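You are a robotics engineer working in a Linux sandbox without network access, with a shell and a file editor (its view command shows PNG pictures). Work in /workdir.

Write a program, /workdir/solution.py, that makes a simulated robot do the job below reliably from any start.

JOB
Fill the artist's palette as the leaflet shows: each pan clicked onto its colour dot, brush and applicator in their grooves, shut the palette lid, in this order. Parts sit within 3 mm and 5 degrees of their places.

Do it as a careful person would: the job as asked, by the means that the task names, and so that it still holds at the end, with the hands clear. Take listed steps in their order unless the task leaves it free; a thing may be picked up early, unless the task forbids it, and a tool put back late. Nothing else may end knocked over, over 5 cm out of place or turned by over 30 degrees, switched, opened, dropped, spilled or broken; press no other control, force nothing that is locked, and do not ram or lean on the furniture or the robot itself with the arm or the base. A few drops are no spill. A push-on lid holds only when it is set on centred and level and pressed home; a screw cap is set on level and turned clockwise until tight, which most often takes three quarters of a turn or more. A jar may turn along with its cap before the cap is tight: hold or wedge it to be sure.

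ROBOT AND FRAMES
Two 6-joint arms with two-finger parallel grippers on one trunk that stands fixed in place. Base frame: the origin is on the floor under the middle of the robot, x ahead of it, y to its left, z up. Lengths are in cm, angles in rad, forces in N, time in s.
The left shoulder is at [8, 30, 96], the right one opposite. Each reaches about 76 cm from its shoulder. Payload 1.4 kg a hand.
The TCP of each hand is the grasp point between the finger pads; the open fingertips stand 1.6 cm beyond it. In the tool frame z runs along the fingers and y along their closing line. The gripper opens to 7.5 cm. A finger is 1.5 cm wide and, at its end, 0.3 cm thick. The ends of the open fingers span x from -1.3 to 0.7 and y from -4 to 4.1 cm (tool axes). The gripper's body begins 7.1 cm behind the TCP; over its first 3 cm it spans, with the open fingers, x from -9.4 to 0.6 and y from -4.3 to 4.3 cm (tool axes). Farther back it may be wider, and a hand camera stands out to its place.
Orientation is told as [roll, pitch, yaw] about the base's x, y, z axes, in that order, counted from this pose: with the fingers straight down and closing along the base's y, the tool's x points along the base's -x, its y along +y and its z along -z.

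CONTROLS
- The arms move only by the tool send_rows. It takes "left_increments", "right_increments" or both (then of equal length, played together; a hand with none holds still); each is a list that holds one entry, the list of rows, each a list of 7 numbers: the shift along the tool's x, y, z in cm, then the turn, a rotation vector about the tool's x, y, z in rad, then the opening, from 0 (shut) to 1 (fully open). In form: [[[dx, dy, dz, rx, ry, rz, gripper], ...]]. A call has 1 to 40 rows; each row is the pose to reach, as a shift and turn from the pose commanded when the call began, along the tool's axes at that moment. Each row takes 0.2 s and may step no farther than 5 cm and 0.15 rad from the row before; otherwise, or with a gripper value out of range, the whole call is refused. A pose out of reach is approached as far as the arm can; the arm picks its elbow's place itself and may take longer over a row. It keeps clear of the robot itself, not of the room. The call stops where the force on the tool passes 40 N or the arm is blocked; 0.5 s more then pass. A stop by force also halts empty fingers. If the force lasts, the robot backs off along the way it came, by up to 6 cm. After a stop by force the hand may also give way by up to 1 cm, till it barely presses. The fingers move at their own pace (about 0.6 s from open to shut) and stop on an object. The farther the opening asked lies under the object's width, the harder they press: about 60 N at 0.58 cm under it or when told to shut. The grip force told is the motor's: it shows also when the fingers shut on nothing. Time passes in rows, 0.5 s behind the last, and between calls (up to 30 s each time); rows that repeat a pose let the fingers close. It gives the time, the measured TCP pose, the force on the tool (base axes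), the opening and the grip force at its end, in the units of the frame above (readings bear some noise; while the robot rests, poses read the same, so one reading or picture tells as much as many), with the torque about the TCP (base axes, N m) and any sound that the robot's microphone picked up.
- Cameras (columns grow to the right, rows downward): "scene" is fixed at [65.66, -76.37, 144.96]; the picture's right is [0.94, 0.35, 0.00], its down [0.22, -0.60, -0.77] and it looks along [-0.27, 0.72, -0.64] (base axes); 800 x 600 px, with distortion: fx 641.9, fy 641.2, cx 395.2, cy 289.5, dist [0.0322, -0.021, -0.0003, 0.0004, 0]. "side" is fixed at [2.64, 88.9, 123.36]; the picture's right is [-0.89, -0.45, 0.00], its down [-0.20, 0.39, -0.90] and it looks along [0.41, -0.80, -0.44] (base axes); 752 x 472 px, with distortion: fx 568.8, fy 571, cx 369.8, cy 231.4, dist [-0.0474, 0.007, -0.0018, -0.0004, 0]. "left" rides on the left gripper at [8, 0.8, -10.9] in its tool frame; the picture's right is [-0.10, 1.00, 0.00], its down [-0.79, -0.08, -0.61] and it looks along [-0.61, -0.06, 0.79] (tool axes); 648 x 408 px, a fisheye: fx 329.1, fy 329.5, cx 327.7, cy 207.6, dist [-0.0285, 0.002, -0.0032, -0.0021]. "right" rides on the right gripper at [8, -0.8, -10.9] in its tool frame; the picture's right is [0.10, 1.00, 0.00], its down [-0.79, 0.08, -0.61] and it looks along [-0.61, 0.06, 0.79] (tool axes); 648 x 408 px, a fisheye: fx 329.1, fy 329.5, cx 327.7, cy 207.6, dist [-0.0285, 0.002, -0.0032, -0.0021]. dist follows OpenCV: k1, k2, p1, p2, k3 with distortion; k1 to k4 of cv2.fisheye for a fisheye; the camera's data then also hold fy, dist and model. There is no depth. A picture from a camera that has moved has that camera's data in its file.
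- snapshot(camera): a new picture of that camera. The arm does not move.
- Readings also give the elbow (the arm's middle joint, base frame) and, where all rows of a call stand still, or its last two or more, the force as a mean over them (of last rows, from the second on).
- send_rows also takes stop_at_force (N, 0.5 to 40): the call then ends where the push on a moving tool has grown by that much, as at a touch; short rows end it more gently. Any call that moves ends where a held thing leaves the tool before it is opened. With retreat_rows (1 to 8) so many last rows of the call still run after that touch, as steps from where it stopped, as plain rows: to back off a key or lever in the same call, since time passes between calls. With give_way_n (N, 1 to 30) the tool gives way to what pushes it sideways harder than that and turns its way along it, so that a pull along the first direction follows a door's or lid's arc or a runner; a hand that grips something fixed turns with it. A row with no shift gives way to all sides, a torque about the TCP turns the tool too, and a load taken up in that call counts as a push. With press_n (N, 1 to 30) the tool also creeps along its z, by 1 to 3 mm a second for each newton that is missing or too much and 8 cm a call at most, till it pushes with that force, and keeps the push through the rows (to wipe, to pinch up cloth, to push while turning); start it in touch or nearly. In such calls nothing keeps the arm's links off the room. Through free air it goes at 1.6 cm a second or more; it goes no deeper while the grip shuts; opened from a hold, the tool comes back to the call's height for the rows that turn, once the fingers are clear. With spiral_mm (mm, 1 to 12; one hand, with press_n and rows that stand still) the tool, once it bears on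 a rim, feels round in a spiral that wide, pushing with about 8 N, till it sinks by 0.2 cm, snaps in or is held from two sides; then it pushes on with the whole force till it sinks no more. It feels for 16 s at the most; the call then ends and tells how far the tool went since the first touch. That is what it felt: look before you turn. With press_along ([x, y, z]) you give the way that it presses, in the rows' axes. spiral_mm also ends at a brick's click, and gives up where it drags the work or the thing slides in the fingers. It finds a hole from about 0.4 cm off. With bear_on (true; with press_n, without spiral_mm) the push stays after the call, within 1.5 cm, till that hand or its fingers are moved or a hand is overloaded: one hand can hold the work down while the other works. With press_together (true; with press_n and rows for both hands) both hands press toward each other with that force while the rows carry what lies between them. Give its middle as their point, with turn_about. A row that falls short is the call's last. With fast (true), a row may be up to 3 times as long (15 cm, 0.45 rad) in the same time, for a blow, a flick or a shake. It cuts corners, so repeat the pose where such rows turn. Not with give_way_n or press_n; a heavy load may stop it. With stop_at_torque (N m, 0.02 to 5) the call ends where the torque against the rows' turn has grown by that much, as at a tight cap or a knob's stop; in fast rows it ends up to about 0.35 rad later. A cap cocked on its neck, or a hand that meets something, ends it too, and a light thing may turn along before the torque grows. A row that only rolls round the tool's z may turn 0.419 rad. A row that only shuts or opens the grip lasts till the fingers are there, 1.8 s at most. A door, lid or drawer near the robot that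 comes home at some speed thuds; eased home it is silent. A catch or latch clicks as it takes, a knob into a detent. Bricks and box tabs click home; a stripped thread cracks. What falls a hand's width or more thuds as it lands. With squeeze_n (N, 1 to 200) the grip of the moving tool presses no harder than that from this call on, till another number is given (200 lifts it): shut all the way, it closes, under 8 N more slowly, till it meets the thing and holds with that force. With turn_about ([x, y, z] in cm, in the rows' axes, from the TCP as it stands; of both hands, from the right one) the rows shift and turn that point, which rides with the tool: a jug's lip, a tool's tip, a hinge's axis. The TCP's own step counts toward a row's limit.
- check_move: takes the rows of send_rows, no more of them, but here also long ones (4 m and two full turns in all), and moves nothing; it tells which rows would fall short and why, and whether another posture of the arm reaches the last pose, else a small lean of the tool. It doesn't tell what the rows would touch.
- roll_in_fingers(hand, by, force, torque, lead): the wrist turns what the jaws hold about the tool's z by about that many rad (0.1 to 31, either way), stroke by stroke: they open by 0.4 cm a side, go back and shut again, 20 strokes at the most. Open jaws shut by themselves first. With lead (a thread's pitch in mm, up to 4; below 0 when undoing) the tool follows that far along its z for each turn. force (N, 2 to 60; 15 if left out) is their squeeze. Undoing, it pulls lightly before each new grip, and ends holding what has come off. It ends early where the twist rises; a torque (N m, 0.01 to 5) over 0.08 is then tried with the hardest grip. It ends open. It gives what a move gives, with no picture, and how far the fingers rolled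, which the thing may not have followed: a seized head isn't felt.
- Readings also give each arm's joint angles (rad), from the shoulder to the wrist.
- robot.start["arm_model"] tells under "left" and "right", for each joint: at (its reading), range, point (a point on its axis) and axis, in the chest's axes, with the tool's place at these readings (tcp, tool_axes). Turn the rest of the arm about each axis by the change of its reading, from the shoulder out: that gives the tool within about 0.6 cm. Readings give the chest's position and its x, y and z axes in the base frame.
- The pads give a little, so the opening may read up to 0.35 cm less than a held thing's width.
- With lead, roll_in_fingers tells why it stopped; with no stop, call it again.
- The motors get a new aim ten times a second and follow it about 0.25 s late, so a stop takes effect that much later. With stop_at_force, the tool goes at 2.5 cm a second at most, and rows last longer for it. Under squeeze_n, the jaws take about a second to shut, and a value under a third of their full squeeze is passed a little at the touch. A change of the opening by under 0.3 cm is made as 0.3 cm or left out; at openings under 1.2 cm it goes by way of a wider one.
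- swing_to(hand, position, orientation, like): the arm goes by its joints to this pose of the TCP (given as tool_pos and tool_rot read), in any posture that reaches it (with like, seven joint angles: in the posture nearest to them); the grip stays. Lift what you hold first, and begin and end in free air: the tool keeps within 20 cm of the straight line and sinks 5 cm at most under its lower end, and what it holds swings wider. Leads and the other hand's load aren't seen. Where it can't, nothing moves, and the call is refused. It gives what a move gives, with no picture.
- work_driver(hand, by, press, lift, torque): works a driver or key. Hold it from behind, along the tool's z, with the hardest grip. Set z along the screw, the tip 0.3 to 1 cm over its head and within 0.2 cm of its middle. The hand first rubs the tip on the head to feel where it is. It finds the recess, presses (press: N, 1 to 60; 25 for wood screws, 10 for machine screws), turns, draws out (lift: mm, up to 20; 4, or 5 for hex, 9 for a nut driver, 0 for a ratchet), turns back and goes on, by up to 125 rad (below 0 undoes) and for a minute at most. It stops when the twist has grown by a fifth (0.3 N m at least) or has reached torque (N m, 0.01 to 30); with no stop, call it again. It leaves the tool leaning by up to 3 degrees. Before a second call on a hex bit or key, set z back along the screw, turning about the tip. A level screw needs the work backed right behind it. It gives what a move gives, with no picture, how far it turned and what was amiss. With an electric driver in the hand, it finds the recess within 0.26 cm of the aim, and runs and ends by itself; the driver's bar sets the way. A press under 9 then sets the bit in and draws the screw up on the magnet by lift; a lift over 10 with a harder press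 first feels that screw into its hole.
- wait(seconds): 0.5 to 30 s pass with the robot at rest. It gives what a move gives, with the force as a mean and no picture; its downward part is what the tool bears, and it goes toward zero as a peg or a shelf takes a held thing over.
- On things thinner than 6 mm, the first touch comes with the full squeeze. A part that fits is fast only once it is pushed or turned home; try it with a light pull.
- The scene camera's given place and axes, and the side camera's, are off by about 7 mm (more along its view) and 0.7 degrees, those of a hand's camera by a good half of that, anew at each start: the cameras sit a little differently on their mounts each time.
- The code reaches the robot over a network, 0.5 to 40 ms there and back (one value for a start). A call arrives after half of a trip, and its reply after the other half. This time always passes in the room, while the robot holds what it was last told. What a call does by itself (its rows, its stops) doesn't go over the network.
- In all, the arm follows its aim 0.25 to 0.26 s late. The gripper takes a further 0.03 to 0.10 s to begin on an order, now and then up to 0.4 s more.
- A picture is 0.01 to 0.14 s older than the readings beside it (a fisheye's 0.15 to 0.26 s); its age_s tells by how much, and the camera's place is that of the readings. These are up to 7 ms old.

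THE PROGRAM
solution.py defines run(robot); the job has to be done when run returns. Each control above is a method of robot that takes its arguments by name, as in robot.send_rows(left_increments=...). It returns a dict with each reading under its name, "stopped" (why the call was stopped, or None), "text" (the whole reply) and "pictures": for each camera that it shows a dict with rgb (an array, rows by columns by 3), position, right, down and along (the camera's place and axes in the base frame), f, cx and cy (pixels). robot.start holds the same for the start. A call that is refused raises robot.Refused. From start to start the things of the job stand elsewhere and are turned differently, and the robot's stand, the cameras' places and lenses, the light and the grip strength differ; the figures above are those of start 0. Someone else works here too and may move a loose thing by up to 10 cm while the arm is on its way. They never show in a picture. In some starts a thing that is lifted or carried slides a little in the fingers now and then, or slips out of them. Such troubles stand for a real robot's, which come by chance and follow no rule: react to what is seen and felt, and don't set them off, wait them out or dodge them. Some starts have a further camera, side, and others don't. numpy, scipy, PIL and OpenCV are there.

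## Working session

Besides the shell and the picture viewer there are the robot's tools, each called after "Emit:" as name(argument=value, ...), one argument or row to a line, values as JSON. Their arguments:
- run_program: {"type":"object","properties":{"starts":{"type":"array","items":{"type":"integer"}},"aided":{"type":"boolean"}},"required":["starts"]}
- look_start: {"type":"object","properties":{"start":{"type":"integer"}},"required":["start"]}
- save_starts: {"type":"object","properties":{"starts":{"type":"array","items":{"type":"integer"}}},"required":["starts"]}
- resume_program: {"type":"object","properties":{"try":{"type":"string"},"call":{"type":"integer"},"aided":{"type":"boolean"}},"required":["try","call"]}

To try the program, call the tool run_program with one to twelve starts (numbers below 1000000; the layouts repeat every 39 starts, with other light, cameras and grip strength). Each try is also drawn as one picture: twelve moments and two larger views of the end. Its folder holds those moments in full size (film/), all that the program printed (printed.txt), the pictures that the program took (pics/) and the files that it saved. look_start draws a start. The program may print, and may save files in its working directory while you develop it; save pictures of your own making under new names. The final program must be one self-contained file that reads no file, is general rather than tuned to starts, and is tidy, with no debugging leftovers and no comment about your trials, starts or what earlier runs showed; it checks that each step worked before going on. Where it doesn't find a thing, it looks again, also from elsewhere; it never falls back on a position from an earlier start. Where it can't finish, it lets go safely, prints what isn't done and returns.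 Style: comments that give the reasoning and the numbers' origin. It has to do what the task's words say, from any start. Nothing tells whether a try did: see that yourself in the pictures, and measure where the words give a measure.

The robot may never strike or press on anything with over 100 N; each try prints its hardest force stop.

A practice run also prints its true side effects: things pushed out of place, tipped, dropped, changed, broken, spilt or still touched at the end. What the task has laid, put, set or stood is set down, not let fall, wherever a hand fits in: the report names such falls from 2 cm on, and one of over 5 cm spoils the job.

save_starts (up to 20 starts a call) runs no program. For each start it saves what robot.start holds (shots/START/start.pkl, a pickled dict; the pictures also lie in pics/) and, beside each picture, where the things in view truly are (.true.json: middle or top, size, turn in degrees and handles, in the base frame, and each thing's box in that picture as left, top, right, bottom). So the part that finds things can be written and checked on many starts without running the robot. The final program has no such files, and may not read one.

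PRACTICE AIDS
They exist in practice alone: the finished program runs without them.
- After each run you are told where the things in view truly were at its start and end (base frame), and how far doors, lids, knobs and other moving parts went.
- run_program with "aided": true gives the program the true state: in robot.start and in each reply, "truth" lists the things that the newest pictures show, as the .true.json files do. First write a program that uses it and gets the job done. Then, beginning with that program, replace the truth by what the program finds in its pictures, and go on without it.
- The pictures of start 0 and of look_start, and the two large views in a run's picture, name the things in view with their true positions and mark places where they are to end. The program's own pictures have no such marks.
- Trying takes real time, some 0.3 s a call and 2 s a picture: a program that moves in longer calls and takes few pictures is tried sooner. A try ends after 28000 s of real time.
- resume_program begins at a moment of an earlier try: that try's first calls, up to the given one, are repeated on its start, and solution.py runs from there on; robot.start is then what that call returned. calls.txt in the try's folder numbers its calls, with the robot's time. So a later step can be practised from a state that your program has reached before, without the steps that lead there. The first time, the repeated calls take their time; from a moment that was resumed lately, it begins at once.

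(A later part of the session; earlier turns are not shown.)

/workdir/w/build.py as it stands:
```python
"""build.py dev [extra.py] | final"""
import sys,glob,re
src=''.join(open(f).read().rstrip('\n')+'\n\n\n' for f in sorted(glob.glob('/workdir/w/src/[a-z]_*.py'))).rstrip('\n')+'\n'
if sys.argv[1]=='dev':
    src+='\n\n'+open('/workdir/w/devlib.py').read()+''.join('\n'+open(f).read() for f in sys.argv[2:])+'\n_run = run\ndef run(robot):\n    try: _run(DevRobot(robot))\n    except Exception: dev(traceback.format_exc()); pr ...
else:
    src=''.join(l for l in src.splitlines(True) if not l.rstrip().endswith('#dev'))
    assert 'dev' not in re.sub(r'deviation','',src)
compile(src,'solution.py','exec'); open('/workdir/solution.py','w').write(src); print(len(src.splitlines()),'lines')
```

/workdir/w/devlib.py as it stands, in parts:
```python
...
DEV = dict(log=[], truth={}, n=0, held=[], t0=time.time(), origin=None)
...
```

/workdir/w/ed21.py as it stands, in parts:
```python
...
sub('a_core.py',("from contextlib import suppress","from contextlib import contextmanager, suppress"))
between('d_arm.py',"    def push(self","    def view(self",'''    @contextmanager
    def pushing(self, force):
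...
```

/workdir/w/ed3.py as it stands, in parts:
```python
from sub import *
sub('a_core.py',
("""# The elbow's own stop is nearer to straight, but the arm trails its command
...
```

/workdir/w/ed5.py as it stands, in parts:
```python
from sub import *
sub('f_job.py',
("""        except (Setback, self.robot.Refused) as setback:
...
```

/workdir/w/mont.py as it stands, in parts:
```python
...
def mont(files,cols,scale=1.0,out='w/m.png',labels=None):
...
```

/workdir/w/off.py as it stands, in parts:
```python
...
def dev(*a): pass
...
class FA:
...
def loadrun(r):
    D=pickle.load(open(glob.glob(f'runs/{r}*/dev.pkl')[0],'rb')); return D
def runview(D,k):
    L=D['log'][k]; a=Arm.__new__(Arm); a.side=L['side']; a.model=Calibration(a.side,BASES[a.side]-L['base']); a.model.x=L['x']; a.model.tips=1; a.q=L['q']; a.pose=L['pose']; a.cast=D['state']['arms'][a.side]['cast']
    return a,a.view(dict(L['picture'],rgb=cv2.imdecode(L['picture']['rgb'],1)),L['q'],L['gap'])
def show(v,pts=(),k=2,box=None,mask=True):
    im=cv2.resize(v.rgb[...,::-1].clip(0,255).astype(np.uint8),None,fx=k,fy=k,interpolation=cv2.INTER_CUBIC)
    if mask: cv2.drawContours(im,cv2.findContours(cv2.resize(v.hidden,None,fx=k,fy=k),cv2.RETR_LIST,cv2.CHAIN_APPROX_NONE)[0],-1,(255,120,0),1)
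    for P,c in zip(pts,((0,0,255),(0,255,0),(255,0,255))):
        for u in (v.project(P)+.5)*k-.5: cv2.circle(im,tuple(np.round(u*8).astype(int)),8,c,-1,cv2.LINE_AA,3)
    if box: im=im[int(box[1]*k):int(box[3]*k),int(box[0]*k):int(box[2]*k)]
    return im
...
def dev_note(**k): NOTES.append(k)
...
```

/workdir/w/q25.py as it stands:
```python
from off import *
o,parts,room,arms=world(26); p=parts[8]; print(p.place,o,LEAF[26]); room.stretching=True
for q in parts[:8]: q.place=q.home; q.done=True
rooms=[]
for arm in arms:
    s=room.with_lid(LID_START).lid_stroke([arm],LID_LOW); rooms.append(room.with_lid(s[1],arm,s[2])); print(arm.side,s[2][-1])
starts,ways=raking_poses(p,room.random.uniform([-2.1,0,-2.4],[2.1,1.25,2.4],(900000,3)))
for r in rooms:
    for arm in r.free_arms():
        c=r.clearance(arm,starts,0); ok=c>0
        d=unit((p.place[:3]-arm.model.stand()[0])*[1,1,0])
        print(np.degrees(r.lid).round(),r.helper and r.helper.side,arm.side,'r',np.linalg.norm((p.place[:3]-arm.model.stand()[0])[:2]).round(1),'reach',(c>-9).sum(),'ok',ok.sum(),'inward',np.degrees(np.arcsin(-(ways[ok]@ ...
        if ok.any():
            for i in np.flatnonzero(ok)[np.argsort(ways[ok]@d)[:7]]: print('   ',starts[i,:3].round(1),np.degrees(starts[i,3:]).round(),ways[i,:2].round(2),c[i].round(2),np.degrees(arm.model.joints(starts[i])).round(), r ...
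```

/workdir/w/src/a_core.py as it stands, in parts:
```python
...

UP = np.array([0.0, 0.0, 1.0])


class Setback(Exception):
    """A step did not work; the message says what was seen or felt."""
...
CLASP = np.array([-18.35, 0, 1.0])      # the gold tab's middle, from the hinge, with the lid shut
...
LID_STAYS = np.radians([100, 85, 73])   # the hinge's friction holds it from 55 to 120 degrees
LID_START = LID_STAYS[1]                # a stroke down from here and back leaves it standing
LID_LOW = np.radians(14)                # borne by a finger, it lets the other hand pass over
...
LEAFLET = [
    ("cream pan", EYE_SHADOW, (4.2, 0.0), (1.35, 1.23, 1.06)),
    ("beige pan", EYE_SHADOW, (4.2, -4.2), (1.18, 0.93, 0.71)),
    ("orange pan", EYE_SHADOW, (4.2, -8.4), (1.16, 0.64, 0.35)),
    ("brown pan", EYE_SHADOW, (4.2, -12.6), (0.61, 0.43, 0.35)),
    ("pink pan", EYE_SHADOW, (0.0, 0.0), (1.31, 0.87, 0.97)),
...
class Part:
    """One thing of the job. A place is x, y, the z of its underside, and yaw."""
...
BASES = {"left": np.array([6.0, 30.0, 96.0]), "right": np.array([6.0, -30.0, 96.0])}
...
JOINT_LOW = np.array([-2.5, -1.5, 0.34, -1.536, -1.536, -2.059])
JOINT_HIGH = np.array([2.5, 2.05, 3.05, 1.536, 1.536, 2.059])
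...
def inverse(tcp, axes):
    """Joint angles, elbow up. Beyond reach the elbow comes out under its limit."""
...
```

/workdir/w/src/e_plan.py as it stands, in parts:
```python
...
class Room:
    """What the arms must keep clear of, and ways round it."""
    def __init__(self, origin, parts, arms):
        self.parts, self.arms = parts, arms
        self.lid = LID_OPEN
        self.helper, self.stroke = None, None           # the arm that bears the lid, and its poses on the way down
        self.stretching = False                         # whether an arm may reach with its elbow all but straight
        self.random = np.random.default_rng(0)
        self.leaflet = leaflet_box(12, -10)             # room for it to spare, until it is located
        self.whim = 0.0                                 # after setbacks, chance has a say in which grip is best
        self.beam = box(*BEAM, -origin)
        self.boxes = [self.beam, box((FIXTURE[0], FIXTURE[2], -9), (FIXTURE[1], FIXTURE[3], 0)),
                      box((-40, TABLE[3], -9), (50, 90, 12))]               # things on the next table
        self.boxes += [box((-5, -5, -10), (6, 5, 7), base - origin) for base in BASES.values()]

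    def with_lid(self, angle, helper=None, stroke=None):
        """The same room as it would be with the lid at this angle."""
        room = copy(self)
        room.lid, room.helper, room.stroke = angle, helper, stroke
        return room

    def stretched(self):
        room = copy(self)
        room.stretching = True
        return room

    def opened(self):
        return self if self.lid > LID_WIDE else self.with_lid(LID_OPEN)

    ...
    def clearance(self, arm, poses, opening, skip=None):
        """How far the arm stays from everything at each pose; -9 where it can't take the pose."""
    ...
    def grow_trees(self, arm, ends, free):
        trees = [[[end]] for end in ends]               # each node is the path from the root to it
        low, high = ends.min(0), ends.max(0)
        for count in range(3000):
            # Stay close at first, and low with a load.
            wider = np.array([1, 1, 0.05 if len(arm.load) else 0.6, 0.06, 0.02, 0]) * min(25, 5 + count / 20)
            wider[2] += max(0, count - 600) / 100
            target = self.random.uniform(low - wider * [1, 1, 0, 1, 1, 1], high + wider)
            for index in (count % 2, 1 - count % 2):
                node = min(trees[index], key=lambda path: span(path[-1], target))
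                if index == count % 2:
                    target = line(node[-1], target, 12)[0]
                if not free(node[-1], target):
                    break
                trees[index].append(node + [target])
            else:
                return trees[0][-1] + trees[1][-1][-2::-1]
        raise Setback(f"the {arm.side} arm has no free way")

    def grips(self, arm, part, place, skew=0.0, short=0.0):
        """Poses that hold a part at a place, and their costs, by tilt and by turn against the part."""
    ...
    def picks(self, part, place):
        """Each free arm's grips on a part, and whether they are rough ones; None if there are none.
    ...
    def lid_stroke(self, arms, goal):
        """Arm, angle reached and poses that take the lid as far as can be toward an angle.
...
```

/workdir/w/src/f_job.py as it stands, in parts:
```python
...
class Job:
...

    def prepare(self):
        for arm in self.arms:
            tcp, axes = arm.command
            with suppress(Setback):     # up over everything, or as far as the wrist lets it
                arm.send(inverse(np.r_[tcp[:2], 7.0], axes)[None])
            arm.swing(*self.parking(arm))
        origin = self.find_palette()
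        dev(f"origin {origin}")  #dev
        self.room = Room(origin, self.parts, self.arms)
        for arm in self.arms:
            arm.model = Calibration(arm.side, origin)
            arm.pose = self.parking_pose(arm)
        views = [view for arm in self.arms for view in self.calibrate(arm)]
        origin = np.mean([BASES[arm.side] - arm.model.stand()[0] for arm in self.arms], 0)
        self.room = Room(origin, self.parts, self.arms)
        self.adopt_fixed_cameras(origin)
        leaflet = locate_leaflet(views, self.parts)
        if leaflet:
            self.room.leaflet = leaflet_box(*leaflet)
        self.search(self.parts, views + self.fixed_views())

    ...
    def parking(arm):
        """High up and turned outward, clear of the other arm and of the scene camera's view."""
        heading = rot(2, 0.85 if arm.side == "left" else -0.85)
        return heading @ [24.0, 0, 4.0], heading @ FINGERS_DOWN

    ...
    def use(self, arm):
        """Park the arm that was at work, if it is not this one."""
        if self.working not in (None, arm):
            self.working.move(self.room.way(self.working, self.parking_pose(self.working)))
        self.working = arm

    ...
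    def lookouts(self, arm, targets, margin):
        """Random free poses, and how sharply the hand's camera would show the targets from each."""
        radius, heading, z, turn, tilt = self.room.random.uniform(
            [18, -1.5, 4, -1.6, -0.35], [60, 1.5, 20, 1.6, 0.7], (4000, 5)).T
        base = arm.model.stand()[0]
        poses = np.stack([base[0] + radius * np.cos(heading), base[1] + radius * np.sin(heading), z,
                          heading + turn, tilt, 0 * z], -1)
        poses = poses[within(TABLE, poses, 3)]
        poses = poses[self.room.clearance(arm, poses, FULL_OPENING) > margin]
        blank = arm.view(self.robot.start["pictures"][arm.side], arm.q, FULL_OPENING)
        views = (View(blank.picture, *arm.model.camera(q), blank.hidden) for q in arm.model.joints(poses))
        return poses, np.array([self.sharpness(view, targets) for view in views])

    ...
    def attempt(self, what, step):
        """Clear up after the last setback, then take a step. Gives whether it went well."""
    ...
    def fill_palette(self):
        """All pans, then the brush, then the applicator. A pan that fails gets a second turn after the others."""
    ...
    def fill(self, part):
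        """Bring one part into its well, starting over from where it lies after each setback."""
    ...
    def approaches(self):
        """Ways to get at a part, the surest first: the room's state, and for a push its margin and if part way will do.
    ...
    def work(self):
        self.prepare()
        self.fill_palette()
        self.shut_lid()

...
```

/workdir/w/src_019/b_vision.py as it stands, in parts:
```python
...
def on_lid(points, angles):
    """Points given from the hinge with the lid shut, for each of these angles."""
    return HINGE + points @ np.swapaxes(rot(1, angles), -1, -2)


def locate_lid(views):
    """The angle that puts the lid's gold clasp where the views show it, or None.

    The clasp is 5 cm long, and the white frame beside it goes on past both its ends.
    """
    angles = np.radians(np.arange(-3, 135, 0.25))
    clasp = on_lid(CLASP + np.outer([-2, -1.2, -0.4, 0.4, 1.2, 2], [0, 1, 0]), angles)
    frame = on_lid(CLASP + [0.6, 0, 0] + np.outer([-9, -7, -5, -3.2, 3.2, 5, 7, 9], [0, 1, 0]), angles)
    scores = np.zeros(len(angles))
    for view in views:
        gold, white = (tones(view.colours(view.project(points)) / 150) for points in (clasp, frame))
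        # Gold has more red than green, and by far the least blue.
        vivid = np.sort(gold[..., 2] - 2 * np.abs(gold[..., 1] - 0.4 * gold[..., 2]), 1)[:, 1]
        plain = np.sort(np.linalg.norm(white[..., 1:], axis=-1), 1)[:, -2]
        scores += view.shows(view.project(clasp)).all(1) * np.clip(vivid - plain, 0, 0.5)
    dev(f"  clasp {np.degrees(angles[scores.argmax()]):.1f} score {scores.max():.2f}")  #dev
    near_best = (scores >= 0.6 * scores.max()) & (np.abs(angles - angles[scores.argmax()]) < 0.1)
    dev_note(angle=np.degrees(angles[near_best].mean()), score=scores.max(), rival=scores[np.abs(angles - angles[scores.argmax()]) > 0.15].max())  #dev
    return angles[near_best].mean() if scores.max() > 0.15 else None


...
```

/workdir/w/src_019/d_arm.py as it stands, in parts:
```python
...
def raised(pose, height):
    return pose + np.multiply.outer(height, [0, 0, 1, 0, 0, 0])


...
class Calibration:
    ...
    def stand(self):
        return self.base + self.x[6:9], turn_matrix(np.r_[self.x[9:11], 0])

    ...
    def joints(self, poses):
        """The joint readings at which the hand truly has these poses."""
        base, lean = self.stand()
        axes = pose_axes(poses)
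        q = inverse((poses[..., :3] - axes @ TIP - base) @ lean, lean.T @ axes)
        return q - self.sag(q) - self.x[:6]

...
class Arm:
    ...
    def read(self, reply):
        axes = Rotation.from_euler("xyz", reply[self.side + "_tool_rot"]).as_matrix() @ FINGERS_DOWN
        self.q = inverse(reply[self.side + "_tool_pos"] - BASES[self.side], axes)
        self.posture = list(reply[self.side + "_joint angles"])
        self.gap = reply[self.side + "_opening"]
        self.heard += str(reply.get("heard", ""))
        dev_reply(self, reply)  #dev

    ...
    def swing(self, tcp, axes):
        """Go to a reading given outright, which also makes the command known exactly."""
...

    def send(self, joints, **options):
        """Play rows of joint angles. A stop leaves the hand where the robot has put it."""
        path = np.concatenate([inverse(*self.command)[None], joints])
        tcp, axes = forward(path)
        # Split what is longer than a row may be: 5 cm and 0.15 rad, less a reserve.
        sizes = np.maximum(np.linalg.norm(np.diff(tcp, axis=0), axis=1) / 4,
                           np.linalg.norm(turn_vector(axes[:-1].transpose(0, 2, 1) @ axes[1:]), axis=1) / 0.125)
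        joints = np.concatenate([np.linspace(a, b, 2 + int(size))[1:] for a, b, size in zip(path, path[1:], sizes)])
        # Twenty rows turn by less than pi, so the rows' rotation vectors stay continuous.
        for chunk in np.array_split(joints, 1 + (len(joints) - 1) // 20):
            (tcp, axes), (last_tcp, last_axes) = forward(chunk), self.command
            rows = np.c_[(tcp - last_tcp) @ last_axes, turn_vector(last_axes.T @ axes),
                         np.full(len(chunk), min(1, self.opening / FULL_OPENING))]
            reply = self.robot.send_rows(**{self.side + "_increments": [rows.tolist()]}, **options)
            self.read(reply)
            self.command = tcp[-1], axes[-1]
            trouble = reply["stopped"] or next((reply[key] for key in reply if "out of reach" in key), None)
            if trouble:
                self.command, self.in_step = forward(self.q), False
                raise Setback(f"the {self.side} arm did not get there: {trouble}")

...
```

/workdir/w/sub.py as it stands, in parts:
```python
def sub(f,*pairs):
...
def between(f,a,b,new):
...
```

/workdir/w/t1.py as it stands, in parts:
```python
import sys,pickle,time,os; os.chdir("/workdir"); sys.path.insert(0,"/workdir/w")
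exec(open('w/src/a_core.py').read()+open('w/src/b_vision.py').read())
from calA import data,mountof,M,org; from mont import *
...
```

View /workdir/w/m.png

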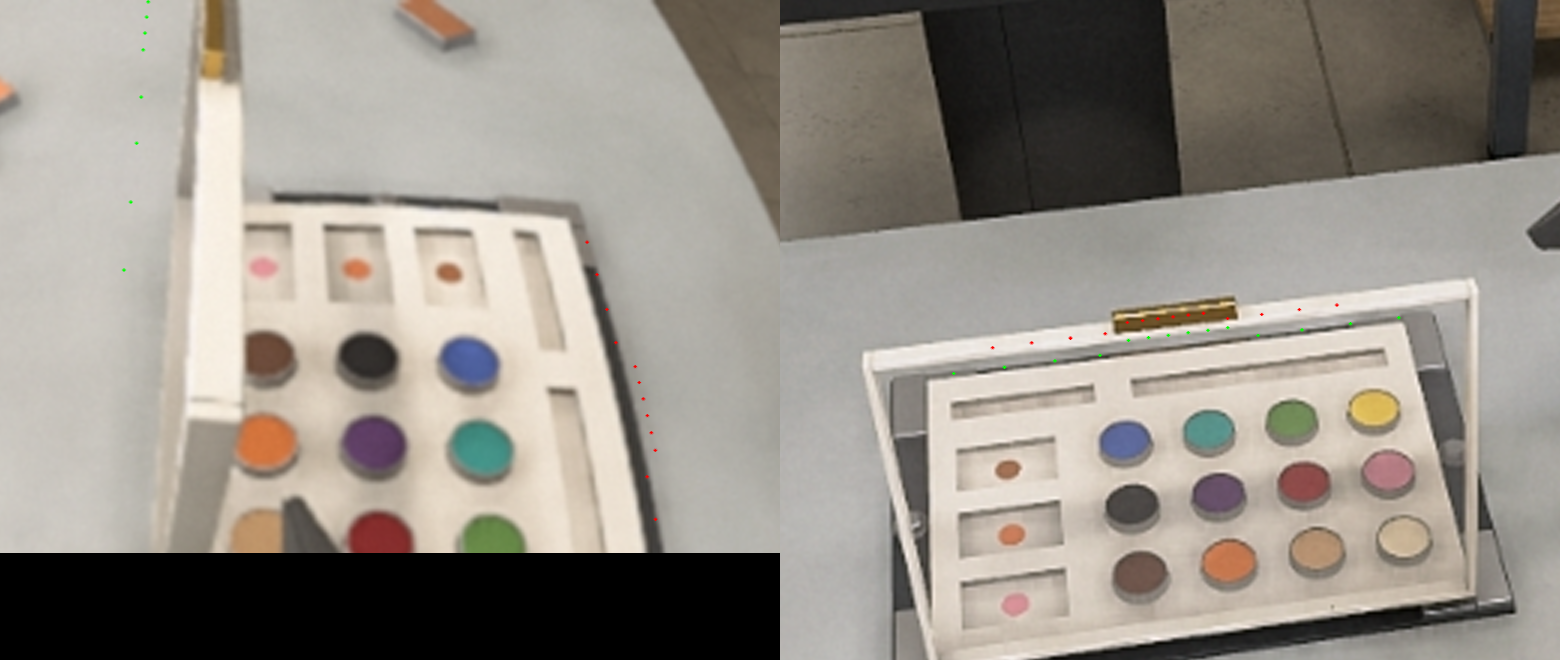

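```bash
cd /workdir/w && cat > ed6.py <<'E'
from sub import *
sub('b_vision.py',
("""    near_best = (scores >= 0.6 * scores.max()) & (np.abs(angles - angles[scores.argmax()]) < 0.1)
    dev_note(angle=np.degrees(angles[near_best].mean()), score=scores.max(), rival=scores[np.abs(angles - angles[scores.argmax()]) > 0.15].max())  #dev
    return angles[near_best].mean() if scores.max() > 0.15 else None
""","""    near = np.abs(angles - angles[scores.argmax()]) < 0.12
    dev(f"  rival {np.degrees(angles[(scores * ~near).argmax()]):.1f} {scores[~near].max():.2f}", 2)  #dev
    # A line of sight may cross the clasp's arc twice, so the best angle must be well ahead of all others.
    if scores.max() < scores[~near].max() + 0.15:
        return None
    return angles[near & (scores >= 0.6 * scores.max())].mean()
"""))
sub('a_core.py',
("""UP = np.array([0.0, 0.0, 1.0])
""","""UP = np.array([0.0, 0.0, 1.0])
RANDOM = np.random.default_rng(0)       # for the poses that planning tries out
"""))
s=open('/workdir/w/src/e_plan.py').read().replace("        self.random = np.random.default_rng(0)\n","").replace("self.random.","RANDOM."); open('/workdir/w/src/e_plan.py','w').write(s)
sub('f_job.py',("self.room.random.","RANDOM."),
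("""    def prepare(self):
        for arm in self.arms:
            tcp, axes = arm.command
            with suppress(Setback):     # up over everything, or as far as the wrist lets it
                arm.send(inverse(np.r_[tcp[:2], 7.0], axes)[None])
            arm.swing(*self.parking(arm))
""","""    def prepare(self):
        self.use(None)
        for arm in self.arms:
            tcp, axes = arm.command
            with suppress(Setback):     # up over everything, or as far as it goes
                arm.send(inverse(np.r_[tcp[:2], 7.0], axes)[None])
            arm.swing(*self.parking(arm))
"""),
("""        self.prepare()
        self.fill_palette()
""","""        if not any(self.attempt("getting ready", self.prepare) for _ in range(3)):
            raise Setback("the arms are not calibrated")
        self.fill_palette()
"""))
sub('d_arm.py',
("""        path = np.concatenate([inverse(*self.command)[None], joints])
""","""        path = np.concatenate([inverse(*self.command)[None], np.clip(joints, JOINT_LOW, JOINT_HIGH)])
"""))
E
python ed6.py; sed -i 's/room\.random\./RANDOM./' q25.py; cat > q28.py <<'E'
from off import *
def worldat(r,k):
    D=loadrun(r); S=D['state']; parts=[Part(*a) for a in LEAFLET]
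    for p,(pl,done) in zip(parts,D['log'][k]['parts']): p.place,p.done=pl,done
    arms=[]
    for n in BASES:
        a=FA(n,BASES[n]-S['arms'][n]['base']); a.model.x=S['arms'][n]['x']; arms.append(a)
    o=np.mean([BASES[a.side]-a.model.stand()[0] for a in arms],0)
    room=Room(o,parts,arms); room.leaflet=S['leaflet']; return o,parts,room,arms
if __name__=='__main__':
  o,parts,room,arms=worldat('022_start146',101); p=parts[12]; a=arms[1]; parts[11].place=parts[11].home
  print(p.place,parts[13].place,np.linalg.norm((p.place[:3]-a.model.stand()[0])[:2]))
  for lid in (130,100,73,2):
    r=room.with_lid(np.radians(lid)).stretched()
    for skew in (0,.3,-.3):
      for short in (1.3,1.8):
        poses,c=r.grips(a,p,p.place,skew,short); q=a.model.joints(poses); j=q[-1,:,2].argmax()
        print(lid,skew,short,np.isfinite(c).sum(),np.degrees(q[-1,j,2]).round(),r.clearance(a,raised(poses[-1,j],np.array([0,1.2,3])),4.3,p).round(1),end=' | ')
      print()
E
python q28.py
```

```text
[ 21.004 -25.905  -1.4     0.356] [ 20.205 -32.819  -1.4     0.695] 71.88219309452982
130 0 1.3 0 13.0 [-9. -9. -9.] | 130 0 1.8 0 27.0 [-0.3  0.2  1. ] | 
130 0.3 1.3 0 13.0 [-9. -9. -9.] | 130 0.3 1.8 0 13.0 [-9. -9. -9.] | 
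130 -0.3 1.3 0 13.0 [-9. -9. -9.] | 130 -0.3 1.8 0 18.0 [-9. -9. -9.] | 
100 0 1.3 0 13.0 [-9. -9. -9.] | 100 0 1.8 1 27.0 [0.4 1.6 1.8] | 
100 0.3 1.3 0 13.0 [-9. -9. -9.] | 100 0.3 1.8 0 13.0 [-9. -9. -9.] | 
100 -0.3 1.3 0 13.0 [-9. -9. -9.] | 100 -0.3 1.8 0 18.0 [-9. -9. -9.] | 
73 0 1.3 0 13.0 [-9. -9. -9.] | 73 0 1.8 1 27.0 [0.4 1.6 3. ] | 
73 0.3 1.3 0 13.0 [-9. -9. -9.] | 73 0.3 1.8 0 13.0 [-9. -9. -9.] | 
73 -0.3 1.3 0 13.0 [-9. -9. -9.] | 73 -0.3 1.8 0 18.0 [-9. -9. -9.] | 
2 0 1.3 0 13.0 [-9. -9. -9.] | 2 0 1.8 1 27.0 [0.4 1.6 3. ] | 
2 0.3 1.3 0 13.0 [-9. -9. -9.] | 2 0.3 1.8 0 13.0 [-9. -9. -9.] | 
2 -0.3 1.3 0 13.0 [-9. -9. -9.] | 2 -0.3 1.8 0 18.0 [-9. -9. -9.] | 
```

```bash
cd /workdir/w && cat > ed7.py <<'E'
from sub import *
between('f_job.py','    def approaches','    def recover','''    def approaches(self):
        """Ways to get at a part, the surest first: the room's state, and for a push its margin and if part way will do.

        A part may lie behind the lid or too far out. A grip is surer than a push,
        and the less the lid has to be moved for either, the better.
        """
        def stretched(rooms):
            return [room.stretched() for room in rooms]

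        now, grip, push = self.room, [None], [(0.6, False)]
        now.stretching = False
        standing = [now] + [now.with_lid(lid) for lid in LID_STAYS if lid < now.lid - 0.1]
        yield from product([now.opened(), *standing], grip)
        if now.whim < 1:                # after two setbacks, pushes get their turn first
            yield from product(stretched(standing), grip)
        yield from product(standing, push)
        strokes = {arm: now.with_lid(LID_START).lid_stroke([arm], LID_LOW) for arm in self.arms if not now.helper}
        borne = [now.with_lid(stroke[1], arm, stroke[2]) for arm, stroke in strokes.items() if stroke]
        yield from product(borne, grip)
        yield from product(borne, push)
        for way in (grip, push, [(0.4, True)], [(0.1, True)]):
            yield from product(stretched(borne + standing), way)

''')
E
python ed7.py; cat > e8.py <<'E'
DEV['shots']=True
def _fp(self):
    hard=[p for p in self.parts if p.place is not None and (self.room.picks(p,p.place) is None or min(np.linalg.norm((p.place[:3]-a.model.stand()[0])[:2]) for a in self.arms)>68)]
    dev(f"HARD {[p.name for p in hard]}")
    for p in hard: self.fill(p)
    print('HARD', [(p.name,p.done) for p in hard])
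Job.fill_palette=_fp
def run(robot):
    job=Job(robot); job.attempt("stopped",job.work); job.attempt("w",job.withdraw); print('shut',job.shut)
E
cd .. && python w/build.py dev w/e8.py
```

```text
2191 lines
```

Emit:
run_program(
  starts=[146,68,75,107],
  aided=true,
)

```text
start 146: the program ran to its end; ended at 631 s after 257 calls; force stops 0; side effects: none; picture: runs/023_start146/film.png
truly, at the start (base frame, cm): palette brush middle [56.9, 34.4, 74.6], turned -69.0 degrees; shadow applicator middle [55.0, 48.8, 74.5], turned 174.0 degrees; cream eye shadow pan middle [49.9, 21.0, 74.5], turned -145.0 degrees; beige eye shadow pan middle [38.9, -29.7, 74.5], turned 24.0 degrees; orange eye shadow pan middle [63.7, 26.3, 74.5], turned -154.0 degrees; brown eye shadow pan middle [54.0, -23.7, 74.5], turned 74.0 degrees; pink eye shadow pan middle [33.4, 5.5, 74.5], turned 159.0 degrees; red eye shadow pan middle [38.0, 22.1, 74.5], turned -92.0 degrees; purple eye shadow pan middle [47.9, -19.6, 74.5], turned 104.0 degrees; black eye shadow pan middle [46.5, 34.8, 74.5], turned -149.0 degrees; yellow eye shadow pan middle [42.0, -17.5, 74.5], turned -93.0 degrees; green eye shadow pan middle [34.8, 33.4, 74.5], turned 104.0 degrees; teal eye shadow pan middle [40.3, -23.6, 74.5], turned 6.0 degrees; blue eye shadow pan middle [45.2, 29.1, 74.5], turned -51.0 degrees; pink blusher pan middle [74.3, -11.2, 74.5], turned -160.0 degrees; orange blusher pan middle [73.5, -18.1, 74.5], turned 40.0 degrees
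truly, at the end (base frame, cm): palette brush middle [56.9, 34.4, 74.6], turned -69.0 degrees; shadow applicator middle [55.0, 48.8, 74.5], turned 174.0 degrees; cream eye shadow pan middle [49.9, 21.0, 74.5], turned -145.0 degrees; beige eye shadow pan middle [38.9, -29.7, 74.5], turned 24.0 degrees; orange eye shadow pan middle [63.7, 26.3, 74.5], turned -154.0 degrees; brown eye shadow pan middle [54.0, -23.7, 74.5], turned 74.0 degrees; pink eye shadow pan middle [33.4, 5.5, 74.5], turned 159.0 degrees; red eye shadow pan middle [38.0, 22.1, 74.5], turned -92.0 degrees; purple eye shadow pan middle [47.9, -19.6, 74.5], turned 104.0 degrees; black eye shadow pan middle [46.5, 34.8, 74.5], turned -149.0 degrees; yellow eye shadow pan middle [42.0, -17.5, 74.5], turned -93.0 degrees; green eye shadow pan middle [34.8, 33.4, 74.5], turned 104.0 degrees; teal eye shadow pan middle [40.3, -23.6, 74.5], turned 6.0 degrees; blue eye shadow pan middle [45.2, 29.1, 74.5], turned -51.0 degrees; pink blusher pan middle [57.4, -3.7, 75.5], turned 90.0 degrees; orange blusher pan middle [53.2, -3.7, 75.5], turned -90.0 degrees
orange blusher: the right arm did not get there: stopped in row 5 (right hand): the held thing left the tool; the commanded pose is now the measured one
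HARD [('pink blusher', True), ('orange blusher', True)]
shut True

start 68: the program ran to its end; ended at 539 s after 217 calls; force stops 0; side effects: none; picture: runs/023_start68/film.png
truly, at the start (base frame, cm): palette brush middle [56.9, 34.4, 74.6], turned -69.0 degrees; shadow applicator middle [55.0, 48.8, 74.5], turned 174.0 degrees; cream eye shadow pan middle [49.9, 21.0, 74.5], turned -145.0 degrees; beige eye shadow pan middle [38.9, -29.7, 74.5], turned 24.0 degrees; orange eye shadow pan middle [63.7, 26.3, 74.5], turned -154.0 degrees; brown eye shadow pan middle [54.0, -23.7, 74.5], turned 74.0 degrees; pink eye shadow pan middle [33.4, 5.5, 74.5], turned 159.0 degrees; red eye shadow pan middle [38.0, 22.1, 74.5], turned -92.0 degrees; purple eye shadow pan middle [47.9, -19.6, 74.5], turned 104.0 degrees; black eye shadow pan middle [46.5, 34.8, 74.5], turned -149.0 degrees; yellow eye shadow pan middle [42.0, -17.5, 74.5], turned -93.0 degrees; green eye shadow pan middle [34.8, 33.4, 74.5], turned 104.0 degrees; teal eye shadow pan middle [40.3, -23.6, 74.5], turned 6.0 degrees; blue eye shadow pan middle [45.2, 29.1, 74.5], turned -51.0 degrees; pink blusher pan middle [74.3, -11.2, 74.5], turned -160.0 degrees; orange blusher pan middle [73.5, -18.1, 74.5], turned 40.0 degrees
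truly, at the end (base frame, cm): palette brush middle [56.9, 34.4, 74.6], turned -69.0 degrees; shadow applicator middle [55.0, 48.8, 74.5], turned 174.0 degrees; cream eye shadow pan middle [49.9, 21.0, 74.5], turned -145.0 degrees; beige eye shadow pan middle [38.9, -29.7, 74.5], turned 24.0 degrees; orange eye shadow pan middle [63.7, 26.3, 74.5], turned -154.0 degrees; brown eye shadow pan middle [54.0, -23.7, 74.5], turned 74.0 degrees; pink eye shadow pan middle [33.4, 5.5, 74.5], turned 159.0 degrees; red eye shadow pan middle [38.0, 22.1, 74.5], turned -92.0 degrees; purple eye shadow pan middle [47.9, -19.6, 74.5], turned 104.0 degrees; black eye shadow pan middle [46.5, 34.8, 74.5], turned -149.0 degrees; yellow eye shadow pan middle [42.0, -17.5, 74.5], turned -93.0 degrees; green eye shadow pan middle [34.8, 33.4, 74.5], turned 104.0 degrees; teal eye shadow pan middle [40.3, -23.6, 74.5], turned 6.0 degrees; blue eye shadow pan middle [45.2, 29.1, 74.5], turned -51.0 degrees; pink blusher pan middle [57.6, -3.7, 75.5], turned 90.0 degrees; orange blusher pan middle [53.4, -3.7, 75.5], turned -90.0 degrees
pink blusher: no camera shows the lid's clasp
HARD [('pink blusher', True), ('orange blusher', True)]
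shut True

start 75: the program ran to its end; ended at 406 s after 168 calls; force stops 0; side effects: none; picture: runs/023_start75/film.png
truly, at the start (base frame, cm): palette brush middle [57.3, 46.6, 74.6], turned -175.0 degrees; shadow applicator middle [46.9, 17.9, 74.5], turned -178.0 degrees; cream eye shadow pan middle [36.5, 8.9, 74.5], turned -159.0 degrees; beige eye shadow pan middle [70.3, -23.1, 74.5], turned -13.0 degrees; orange eye shadow pan middle [39.7, 30.0, 74.5], turned 7.0 degrees; brown eye shadow pan middle [32.7, -20.3, 74.5], turned 116.0 degrees; pink eye shadow pan middle [44.8, -43.7, 74.5], turned -106.0 degrees; red eye shadow pan middle [60.7, 24.9, 74.5], turned -108.0 degrees; purple eye shadow pan middle [66.3, -11.6, 74.5], turned -113.0 degrees; black eye shadow pan middle [50.4, 23.6, 74.5], turned 17.0 degrees; yellow eye shadow pan middle [51.3, -24.2, 74.5], turned -63.0 degrees; green eye shadow pan middle [37.0, 18.7, 74.5], turned 20.0 degrees; teal eye shadow pan middle [36.4, -13.7, 74.5], turned -82.0 degrees; blue eye shadow pan middle [35.9, 1.9, 74.5], turned 1.0 degrees; pink blusher pan middle [44.3, -25.2, 74.5], turned 84.0 degrees; orange blusher pan middle [54.3, -30.4, 74.5], turned 30.0 degrees
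truly, at the end (base frame, cm): palette brush middle [57.3, 46.6, 74.6], turned -175.0 degrees; shadow applicator middle [46.9, 17.9, 74.5], turned -178.0 degrees; cream eye shadow pan middle [36.5, 8.9, 74.5], turned -159.0 degrees; beige eye shadow pan middle [70.3, -23.1, 74.5], turned -13.0 degrees; orange eye shadow pan middle [39.7, 30.0, 74.5], turned 7.0 degrees; brown eye shadow pan middle [32.7, -20.3, 74.5], turned 116.0 degrees; pink eye shadow pan middle [44.8, -43.7, 74.5], turned -106.0 degrees; red eye shadow pan middle [60.7, 24.9, 74.5], turned -108.0 degrees; purple eye shadow pan middle [53.3, 1.5, 75.5], turned -7.0 degrees; black eye shadow pan middle [50.4, 23.6, 74.5], turned 17.0 degrees; yellow eye shadow pan middle [51.3, -24.2, 74.5], turned -63.0 degrees; green eye shadow pan middle [37.0, 18.7, 74.5], turned 20.0 degrees; teal eye shadow pan middle [36.4, -13.7, 74.5], turned -82.0 degrees; blue eye shadow pan middle [35.9, 1.9, 74.5], turned 1.0 degrees; pink blusher pan middle [44.3, -25.2, 74.5], turned 84.0 degrees; orange blusher pan middle [54.3, -30.4, 74.5], turned 30.0 degrees
HARD [('purple pan', True)]
shut True

start 107: the program ran to its end; ended at 538 s after 222 calls; force stops 0; side effects: none; picture: runs/023_start107/film.png
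truly, at the start (base frame, cm): palette brush middle [56.9, 34.4, 74.6], turned -69.0 degrees; shadow applicator middle [55.0, 48.8, 74.5], turned 174.0 degrees; cream eye shadow pan middle [49.9, 21.0, 74.5], turned -145.0 degrees; beige eye shadow pan middle [38.9, -29.7, 74.5], turned 24.0 degrees; orange eye shadow pan middle [63.7, 26.3, 74.5], turned -154.0 degrees; brown eye shadow pan middle [54.0, -23.7, 74.5], turned 74.0 degrees; pink eye shadow pan middle [33.4, 5.5, 74.5], turned 159.0 degrees; red eye shadow pan middle [38.0, 22.1, 74.5], turned -92.0 degrees; purple eye shadow pan middle [47.9, -19.6, 74.5], turned 104.0 degrees; black eye shadow pan middle [46.5, 34.8, 74.5], turned -149.0 degrees; yellow eye shadow pan middle [42.0, -17.5, 74.5], turned -93.0 degrees; green eye shadow pan middle [34.8, 33.4, 74.5], turned 104.0 degrees; teal eye shadow pan middle [40.3, -23.6, 74.5], turned 6.0 degrees; blue eye shadow pan middle [45.2, 29.1, 74.5], turned -51.0 degrees; pink blusher pan middle [74.3, -11.2, 74.5], turned -160.0 degrees; orange blusher pan middle [73.5, -18.1, 74.5], turned 40.0 degrees
truly, at the end (base frame, cm): palette brush middle [56.9, 34.4, 74.6], turned -69.0 degrees; shadow applicator middle [55.0, 48.8, 74.5], turned 174.0 degrees; cream eye shadow pan middle [49.9, 21.0, 74.5], turned -145.0 degrees; beige eye shadow pan middle [38.9, -29.7, 74.5], turned 24.0 degrees; orange eye shadow pan middle [63.7, 26.3, 74.5], turned -154.0 degrees; brown eye shadow pan middle [54.0, -23.7, 74.5], turned 74.0 degrees; pink eye shadow pan middle [33.4, 5.5, 74.5], turned 159.0 degrees; red eye shadow pan middle [38.0, 22.1, 74.5], turned -92.0 degrees; purple eye shadow pan middle [47.9, -19.6, 74.5], turned 104.0 degrees;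 black eye shadow pan middle [46.5, 34.8, 74.5], turned -149.0 degrees; yellow eye shadow pan middle [42.0, -17.5, 74.5], turned -93.0 degrees; green eye shadow pan middle [34.8, 33.4, 74.5], turned 104.0 degrees; teal eye shadow pan middle [40.3, -23.6, 74.5], turned 6.0 degrees; blue eye shadow pan middle [45.2, 29.1, 74.5], turned -51.0 degrees; pink blusher pan middle [57.5, -3.7, 75.5], turned 90.0 degrees; orange blusher pan middle [53.3, -3.7, 75.5], turned -91.0 degrees
HARD [('pink blusher', True), ('orange blusher', True)]
shut True
```

```bash
cd /workdir && for s in 146 68 107 75; do echo == $s; awk '/^HARD/{f=1} f' runs/023_start$s/dev.txt | grep -v '^~  settle\|^~  picture\|^search\|parts\|palette share\|held at\|bearing\|push 16\|snap\|released' | sed 's/the commanded pose.*//' | cut -c1-130; done
```

```text
== 146
HARD ['pink blusher', 'orange blusher']
lid 130 to 97: right [ 17.8  -20.13  11.75   1.04   1.59   0.59]
  clasp 98.8 score 0.41
~  rival -3.0 0.00
pink blusher: right [ 19. -26.] tilt 51 skew 0.00 to [  1.   -50.19] t=205
~  spot moved [ 0.05  0.01 -0.   -0.01] [vs truth [-0.01  0.04  0.05] a0.1 tilt 0]
~  gripped gap 2.61 miss [-0.01  0.   -0.23]
lid 98 to 130: left [10.1   0.51 15.49 -0.99  1.58 -0.44]
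  clasp 129.8 score 0.22
~  rival -3.0 0.00
pink blusher: right [  1. -52.] tilt 30 skew 0.00 to home t=244
~  spot moved [-0.06 -0.08 -0.    0.  ] [vs truth [ 0.09 -0.03  0.05] a0.2 tilt 0]
~  gripped gap 4.69 miss [-0.06  0.   -0.16]
orange blusher: right [ 19. -33.] tilt 51 skew -0.30 to [-19.   -19.81] t=344
~  spot moved [-0.05 -0.07 -0.    0.01] [vs truth [-0.09 -0.03  0.05] a1.0 tilt 0]
~  gripped gap 2.61 miss [ 0.13 -0.    0.  ]
STOP stopped in row 5 (right hand): the held thing left the tool; 
SETBACK orange blusher: the right arm did not get there: stopped in row 5 (right hand): the held thing left the tool; 
orange blusher: right [ 19. -33.] tilt 51 skew -0.00 to [-19.   -19.81] t=388
~  spot moved [-0.14  0.11 -0.    0.01] [vs truth [-0.15 -0.01  0.05] a-0.5 tilt 0]
~  gripped gap 2.61 miss [ 0.02  0.   -0.22]
orange blusher: right [-19. -19.] tilt -12 skew 0.00 to home t=424
~  spot moved [-0.1   0.15 -0.   -0.01] [vs truth [-0.05 -0.1   0.05] a0.5 tilt 0]
~  gripped gap 2.64 miss [-0.28  0.   -0.41]
lid 130 to 70: left [17.77  0.51 11.72 -1.1   1.37 -0.14]
  clasp 75.5 score 0.60
~  rival 9.0 0.50
  clasp 74.2 score 0.84
~  rival 9.0 0.50
lid 75 to 10: left [ 3.82  0.36 15.2  -1.16  0.89 -1.97]
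HEARD thud t=610.1
  clasp -0.8 score 0.45
~  rival 84.0 0.40
  clasp -0.8 score 0.94
~  rival 6.2 0.49
END t=631 real=437 done 2 pictures 52
== 68
HARD ['pink blusher', 'orange blusher']
lid 130 to 97: left [16.22  0.74  9.88 -1.13  1.44 -0.49]
  clasp 101.0 score 0.00
~  rival -3.0 0.00
  clasp 98.8 score 0.33
~  rival -3.0 0.00
pink blusher: right [ 19. -27.] tilt 51 skew 0.00 to [  1.   -50.19] t=189
~  spot moved [-0.22 -0.02 -0.   -0.  ] [vs truth [-0.31 -0.05  0.05] a0.3 tilt 0]
~  gripped gap 2.58 miss [-0.21  0.   -0.21]
lid 99 to 130: right [  9.48 -19.89  10.8    1.12   1.45   0.48]
  clasp -3.0 score 0.00
~  rival -3.0 0.00
  clasp 131.0 score 0.14
~  rival -3.0 0.00
  clasp 131.0 score 0.14
~  rival -3.0 0.00
  clasp 131.0 score 0.14
~  rival -3.0 0.00
  clasp 131.0 score 0.14
~  rival -3.0 0.00
  clasp 131.0 score 0.14
~  rival -3.0 0.00
SETBACK pink blusher: no camera shows the lid's clasp 
pink blusher: right [  1. -52.] tilt 30 skew 0.00 to home t=319
~  spot moved [-0.21 -0.42 -0.    0.01] [vs truth [-0.06 -0.07  0.05] a-0.4 tilt 0]
~  gripped gap 4.69 miss [-0.1  0.  -0.2]
orange blusher: right [ 19. -33.] tilt 48 skew -0.30 to [ -8.86 -55.14] t=371
  spot moved [ 0.15 -0.51 -0.    0.23] [vs truth [-0.15 -0.13  0.05] a1.4 tilt 0]
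orange blusher: right [ 19. -34.] tilt 51 skew -0.30 to [-19.   -19.81] t=380
~  spot moved [ 0.11 -0.13 -0.   -0.01] [vs truth [-0.04 -0.26  0.05] a0.6 tilt 0]
~  gripped gap 2.58 miss [-0.3   0.   -0.71]
orange blusher: right [-19. -19.] tilt -15 skew 0.00 to home t=412
  spot moved [ 0.16  0.84 -0.   -0.01] [vs truth [-0.09 -0.11  0.05] a0.4 tilt 0]
~  gripped gap 2.62 miss [-0.09  0.   -0.17]
lid 130 to 76: right [ 17.56 -19.9   11.48   0.97   1.57   0.41]
  clasp 73.8 score 0.36
~  rival -3.0 0.00
lid 74 to 10: left [ 3.52  0.26 15.02 -0.39  0.83  1.39]
HEARD thud t=531.5
  clasp 0.8 score 0.41
~  rival -3.0 0.00
END t=539 real=375 done 2 pictures 48
== 107
HARD ['pink blusher', 'orange blusher']
lid 130 to 97: left [17.76  0.49 11.71 -1.09  1.51 -0.62]
  clasp 100.2 score 0.68
~  rival 51.2 0.01
pink blusher: right [ 19. -27.] tilt 51 skew -0.00 to [  1.   -50.19] t=203
~  spot moved [-0.22 -0.08 -0.    0.04] [vs truth [-0.31 -0.09  0.05] a2.8 tilt 0]
~  gripped gap 2.58 miss [-0.02  0.   -0.03]
lid 100 to 130: right [ 10.39 -20.1   14.58   1.05   1.59   0.53]
  clasp 130.0 score 0.37
~  rival -3.0 0.00
pink blusher: right [  1. -52.] tilt 30 skew 0.00 to home t=283
  spot moved [-0.05 -0.56 -0.    0.02] [vs truth [-0.1  -0.11  0.05] a0.2 tilt 0]
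~  gripped gap 4.71 miss [-0.18  0.   -0.36]
orange blusher: right [ 19. -33.] tilt 51 skew -0.30 to [-19.   -19.81] t=336
~  spot moved [-0.24 -0.21 -0.    0.08] [vs truth [-0.38 -0.17  0.05] a0.6 tilt 0]
~  gripped gap 2.62 miss [ 0.02  0.   -0.11]
orange blusher: right [-19. -19.] tilt -15 skew 0.00 to home t=368
  spot moved [ 0.    0.79 -0.    0.02] [vs truth [-0.15 -0.16  0.05] a0.3 tilt 0]
~  gripped gap 2.62 miss [-0.23 -0.   -0.1 ]
lid 130 to 70: left [17.69  0.39 11.63 -1.26  1.47 -0.12]
  clasp 73.5 score 0.78
~  rival 44.2 0.02
lid 73 to 10: left [ 3.43  0.26 14.99 -0.2   0.83 -1.73]
HEARD thud t=532.1
  clasp 0.2 score 0.28
~  rival -3.0 0.00
END t=538 real=392 done 2 pictures 44
== 75
HARD ['purple pan']
lid 130 to 82: right [ 16.67 -20.03  10.41   1.1    1.55   0.45]
  clasp 80.0 score 0.56
~  rival 30.2 0.06
lid 80 to 14: left [ 5.21  0.31 15.4  -0.79  1.03  0.89]
purple pan: right [ 13. -21.] tilt 39 skew 0.00 to [-18.84 -14.84] t=216
~  spot moved [ 0.02 -0.02 -0.    0.  ] [vs truth [-0.17 -0.08  0.05] tilt 0]
~  gripped gap 2.46 miss [-0.03  0.   -0.3 ]
  clasp 70.0 score 0.44
~  rival 85.2 0.15
lid 70 to 130: right [  2.36 -20.13  14.99   1.16   1.62   0.12]
  clasp 130.5 score 0.31
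~  rival 44.2 0.00
purple pan: left [-19. -15.] tilt -15 skew 0.00 to home t=291
~  spot moved [-0.09  0.2  -0.    0.  ] [vs truth [-0.24  0.05  0.05] tilt 0]
~  gripped gap 2.48 miss [-0.07  0.   -0.25]
lid 130 to 70: left [17.84  0.62 11.8  -1.12  1.47 -0.14]
  clasp 74.5 score 0.46
~  rival -3.0 0.00
lid 74 to 10: right [  3.65 -19.96  15.19   0.31   0.87   1.9 ]
HEARD thud t=399.5
  clasp -1.5 score 0.58
~  rival -3.0 0.00
END t=406 real=319 done 1 pictures 35
```

```bash
cd /workdir/w && grep -n "picture\|clasp" ../runs/023_start68/dev.txt | awk '/clasp -3/{f=1} f&&c++<4' | cut -c1-60; cat > q29.py <<'E'
from off import *
D=loadrun('023_start68'); ims=[];lab=[]
for k in range(int(sys.argv[1]),int(sys.argv[2])):
    v=runview(D,k)[1]
    P=[on_lid(np.r_[CLASP+np.outer([-2,-1.2,-.4,.4,1.2,2],[0,1,0]),CLASP+[.6,0,0]+np.outer([-9,-7,-5,-3.2,3.2,5,7,9],[0,1,0])],np.radians(130))]
    ims.append(show(v,P,k=1)); lab.append(f'{k} {v.position.round()}')
mont(ims,3,labels=lab)
E
k=$(grep -B1 -m1 "clasp -3" ../runs/023_start68/dev.txt | head -1 | awk '{print $3}'); python q29.py $k $((k+6))
```

```text
92:  clasp -3.0 score 0.00
95:~  picture 26 t=287 real=231
96:  clasp 131.0 score 0.14
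99:~  picture 27 t=294 real=236
```

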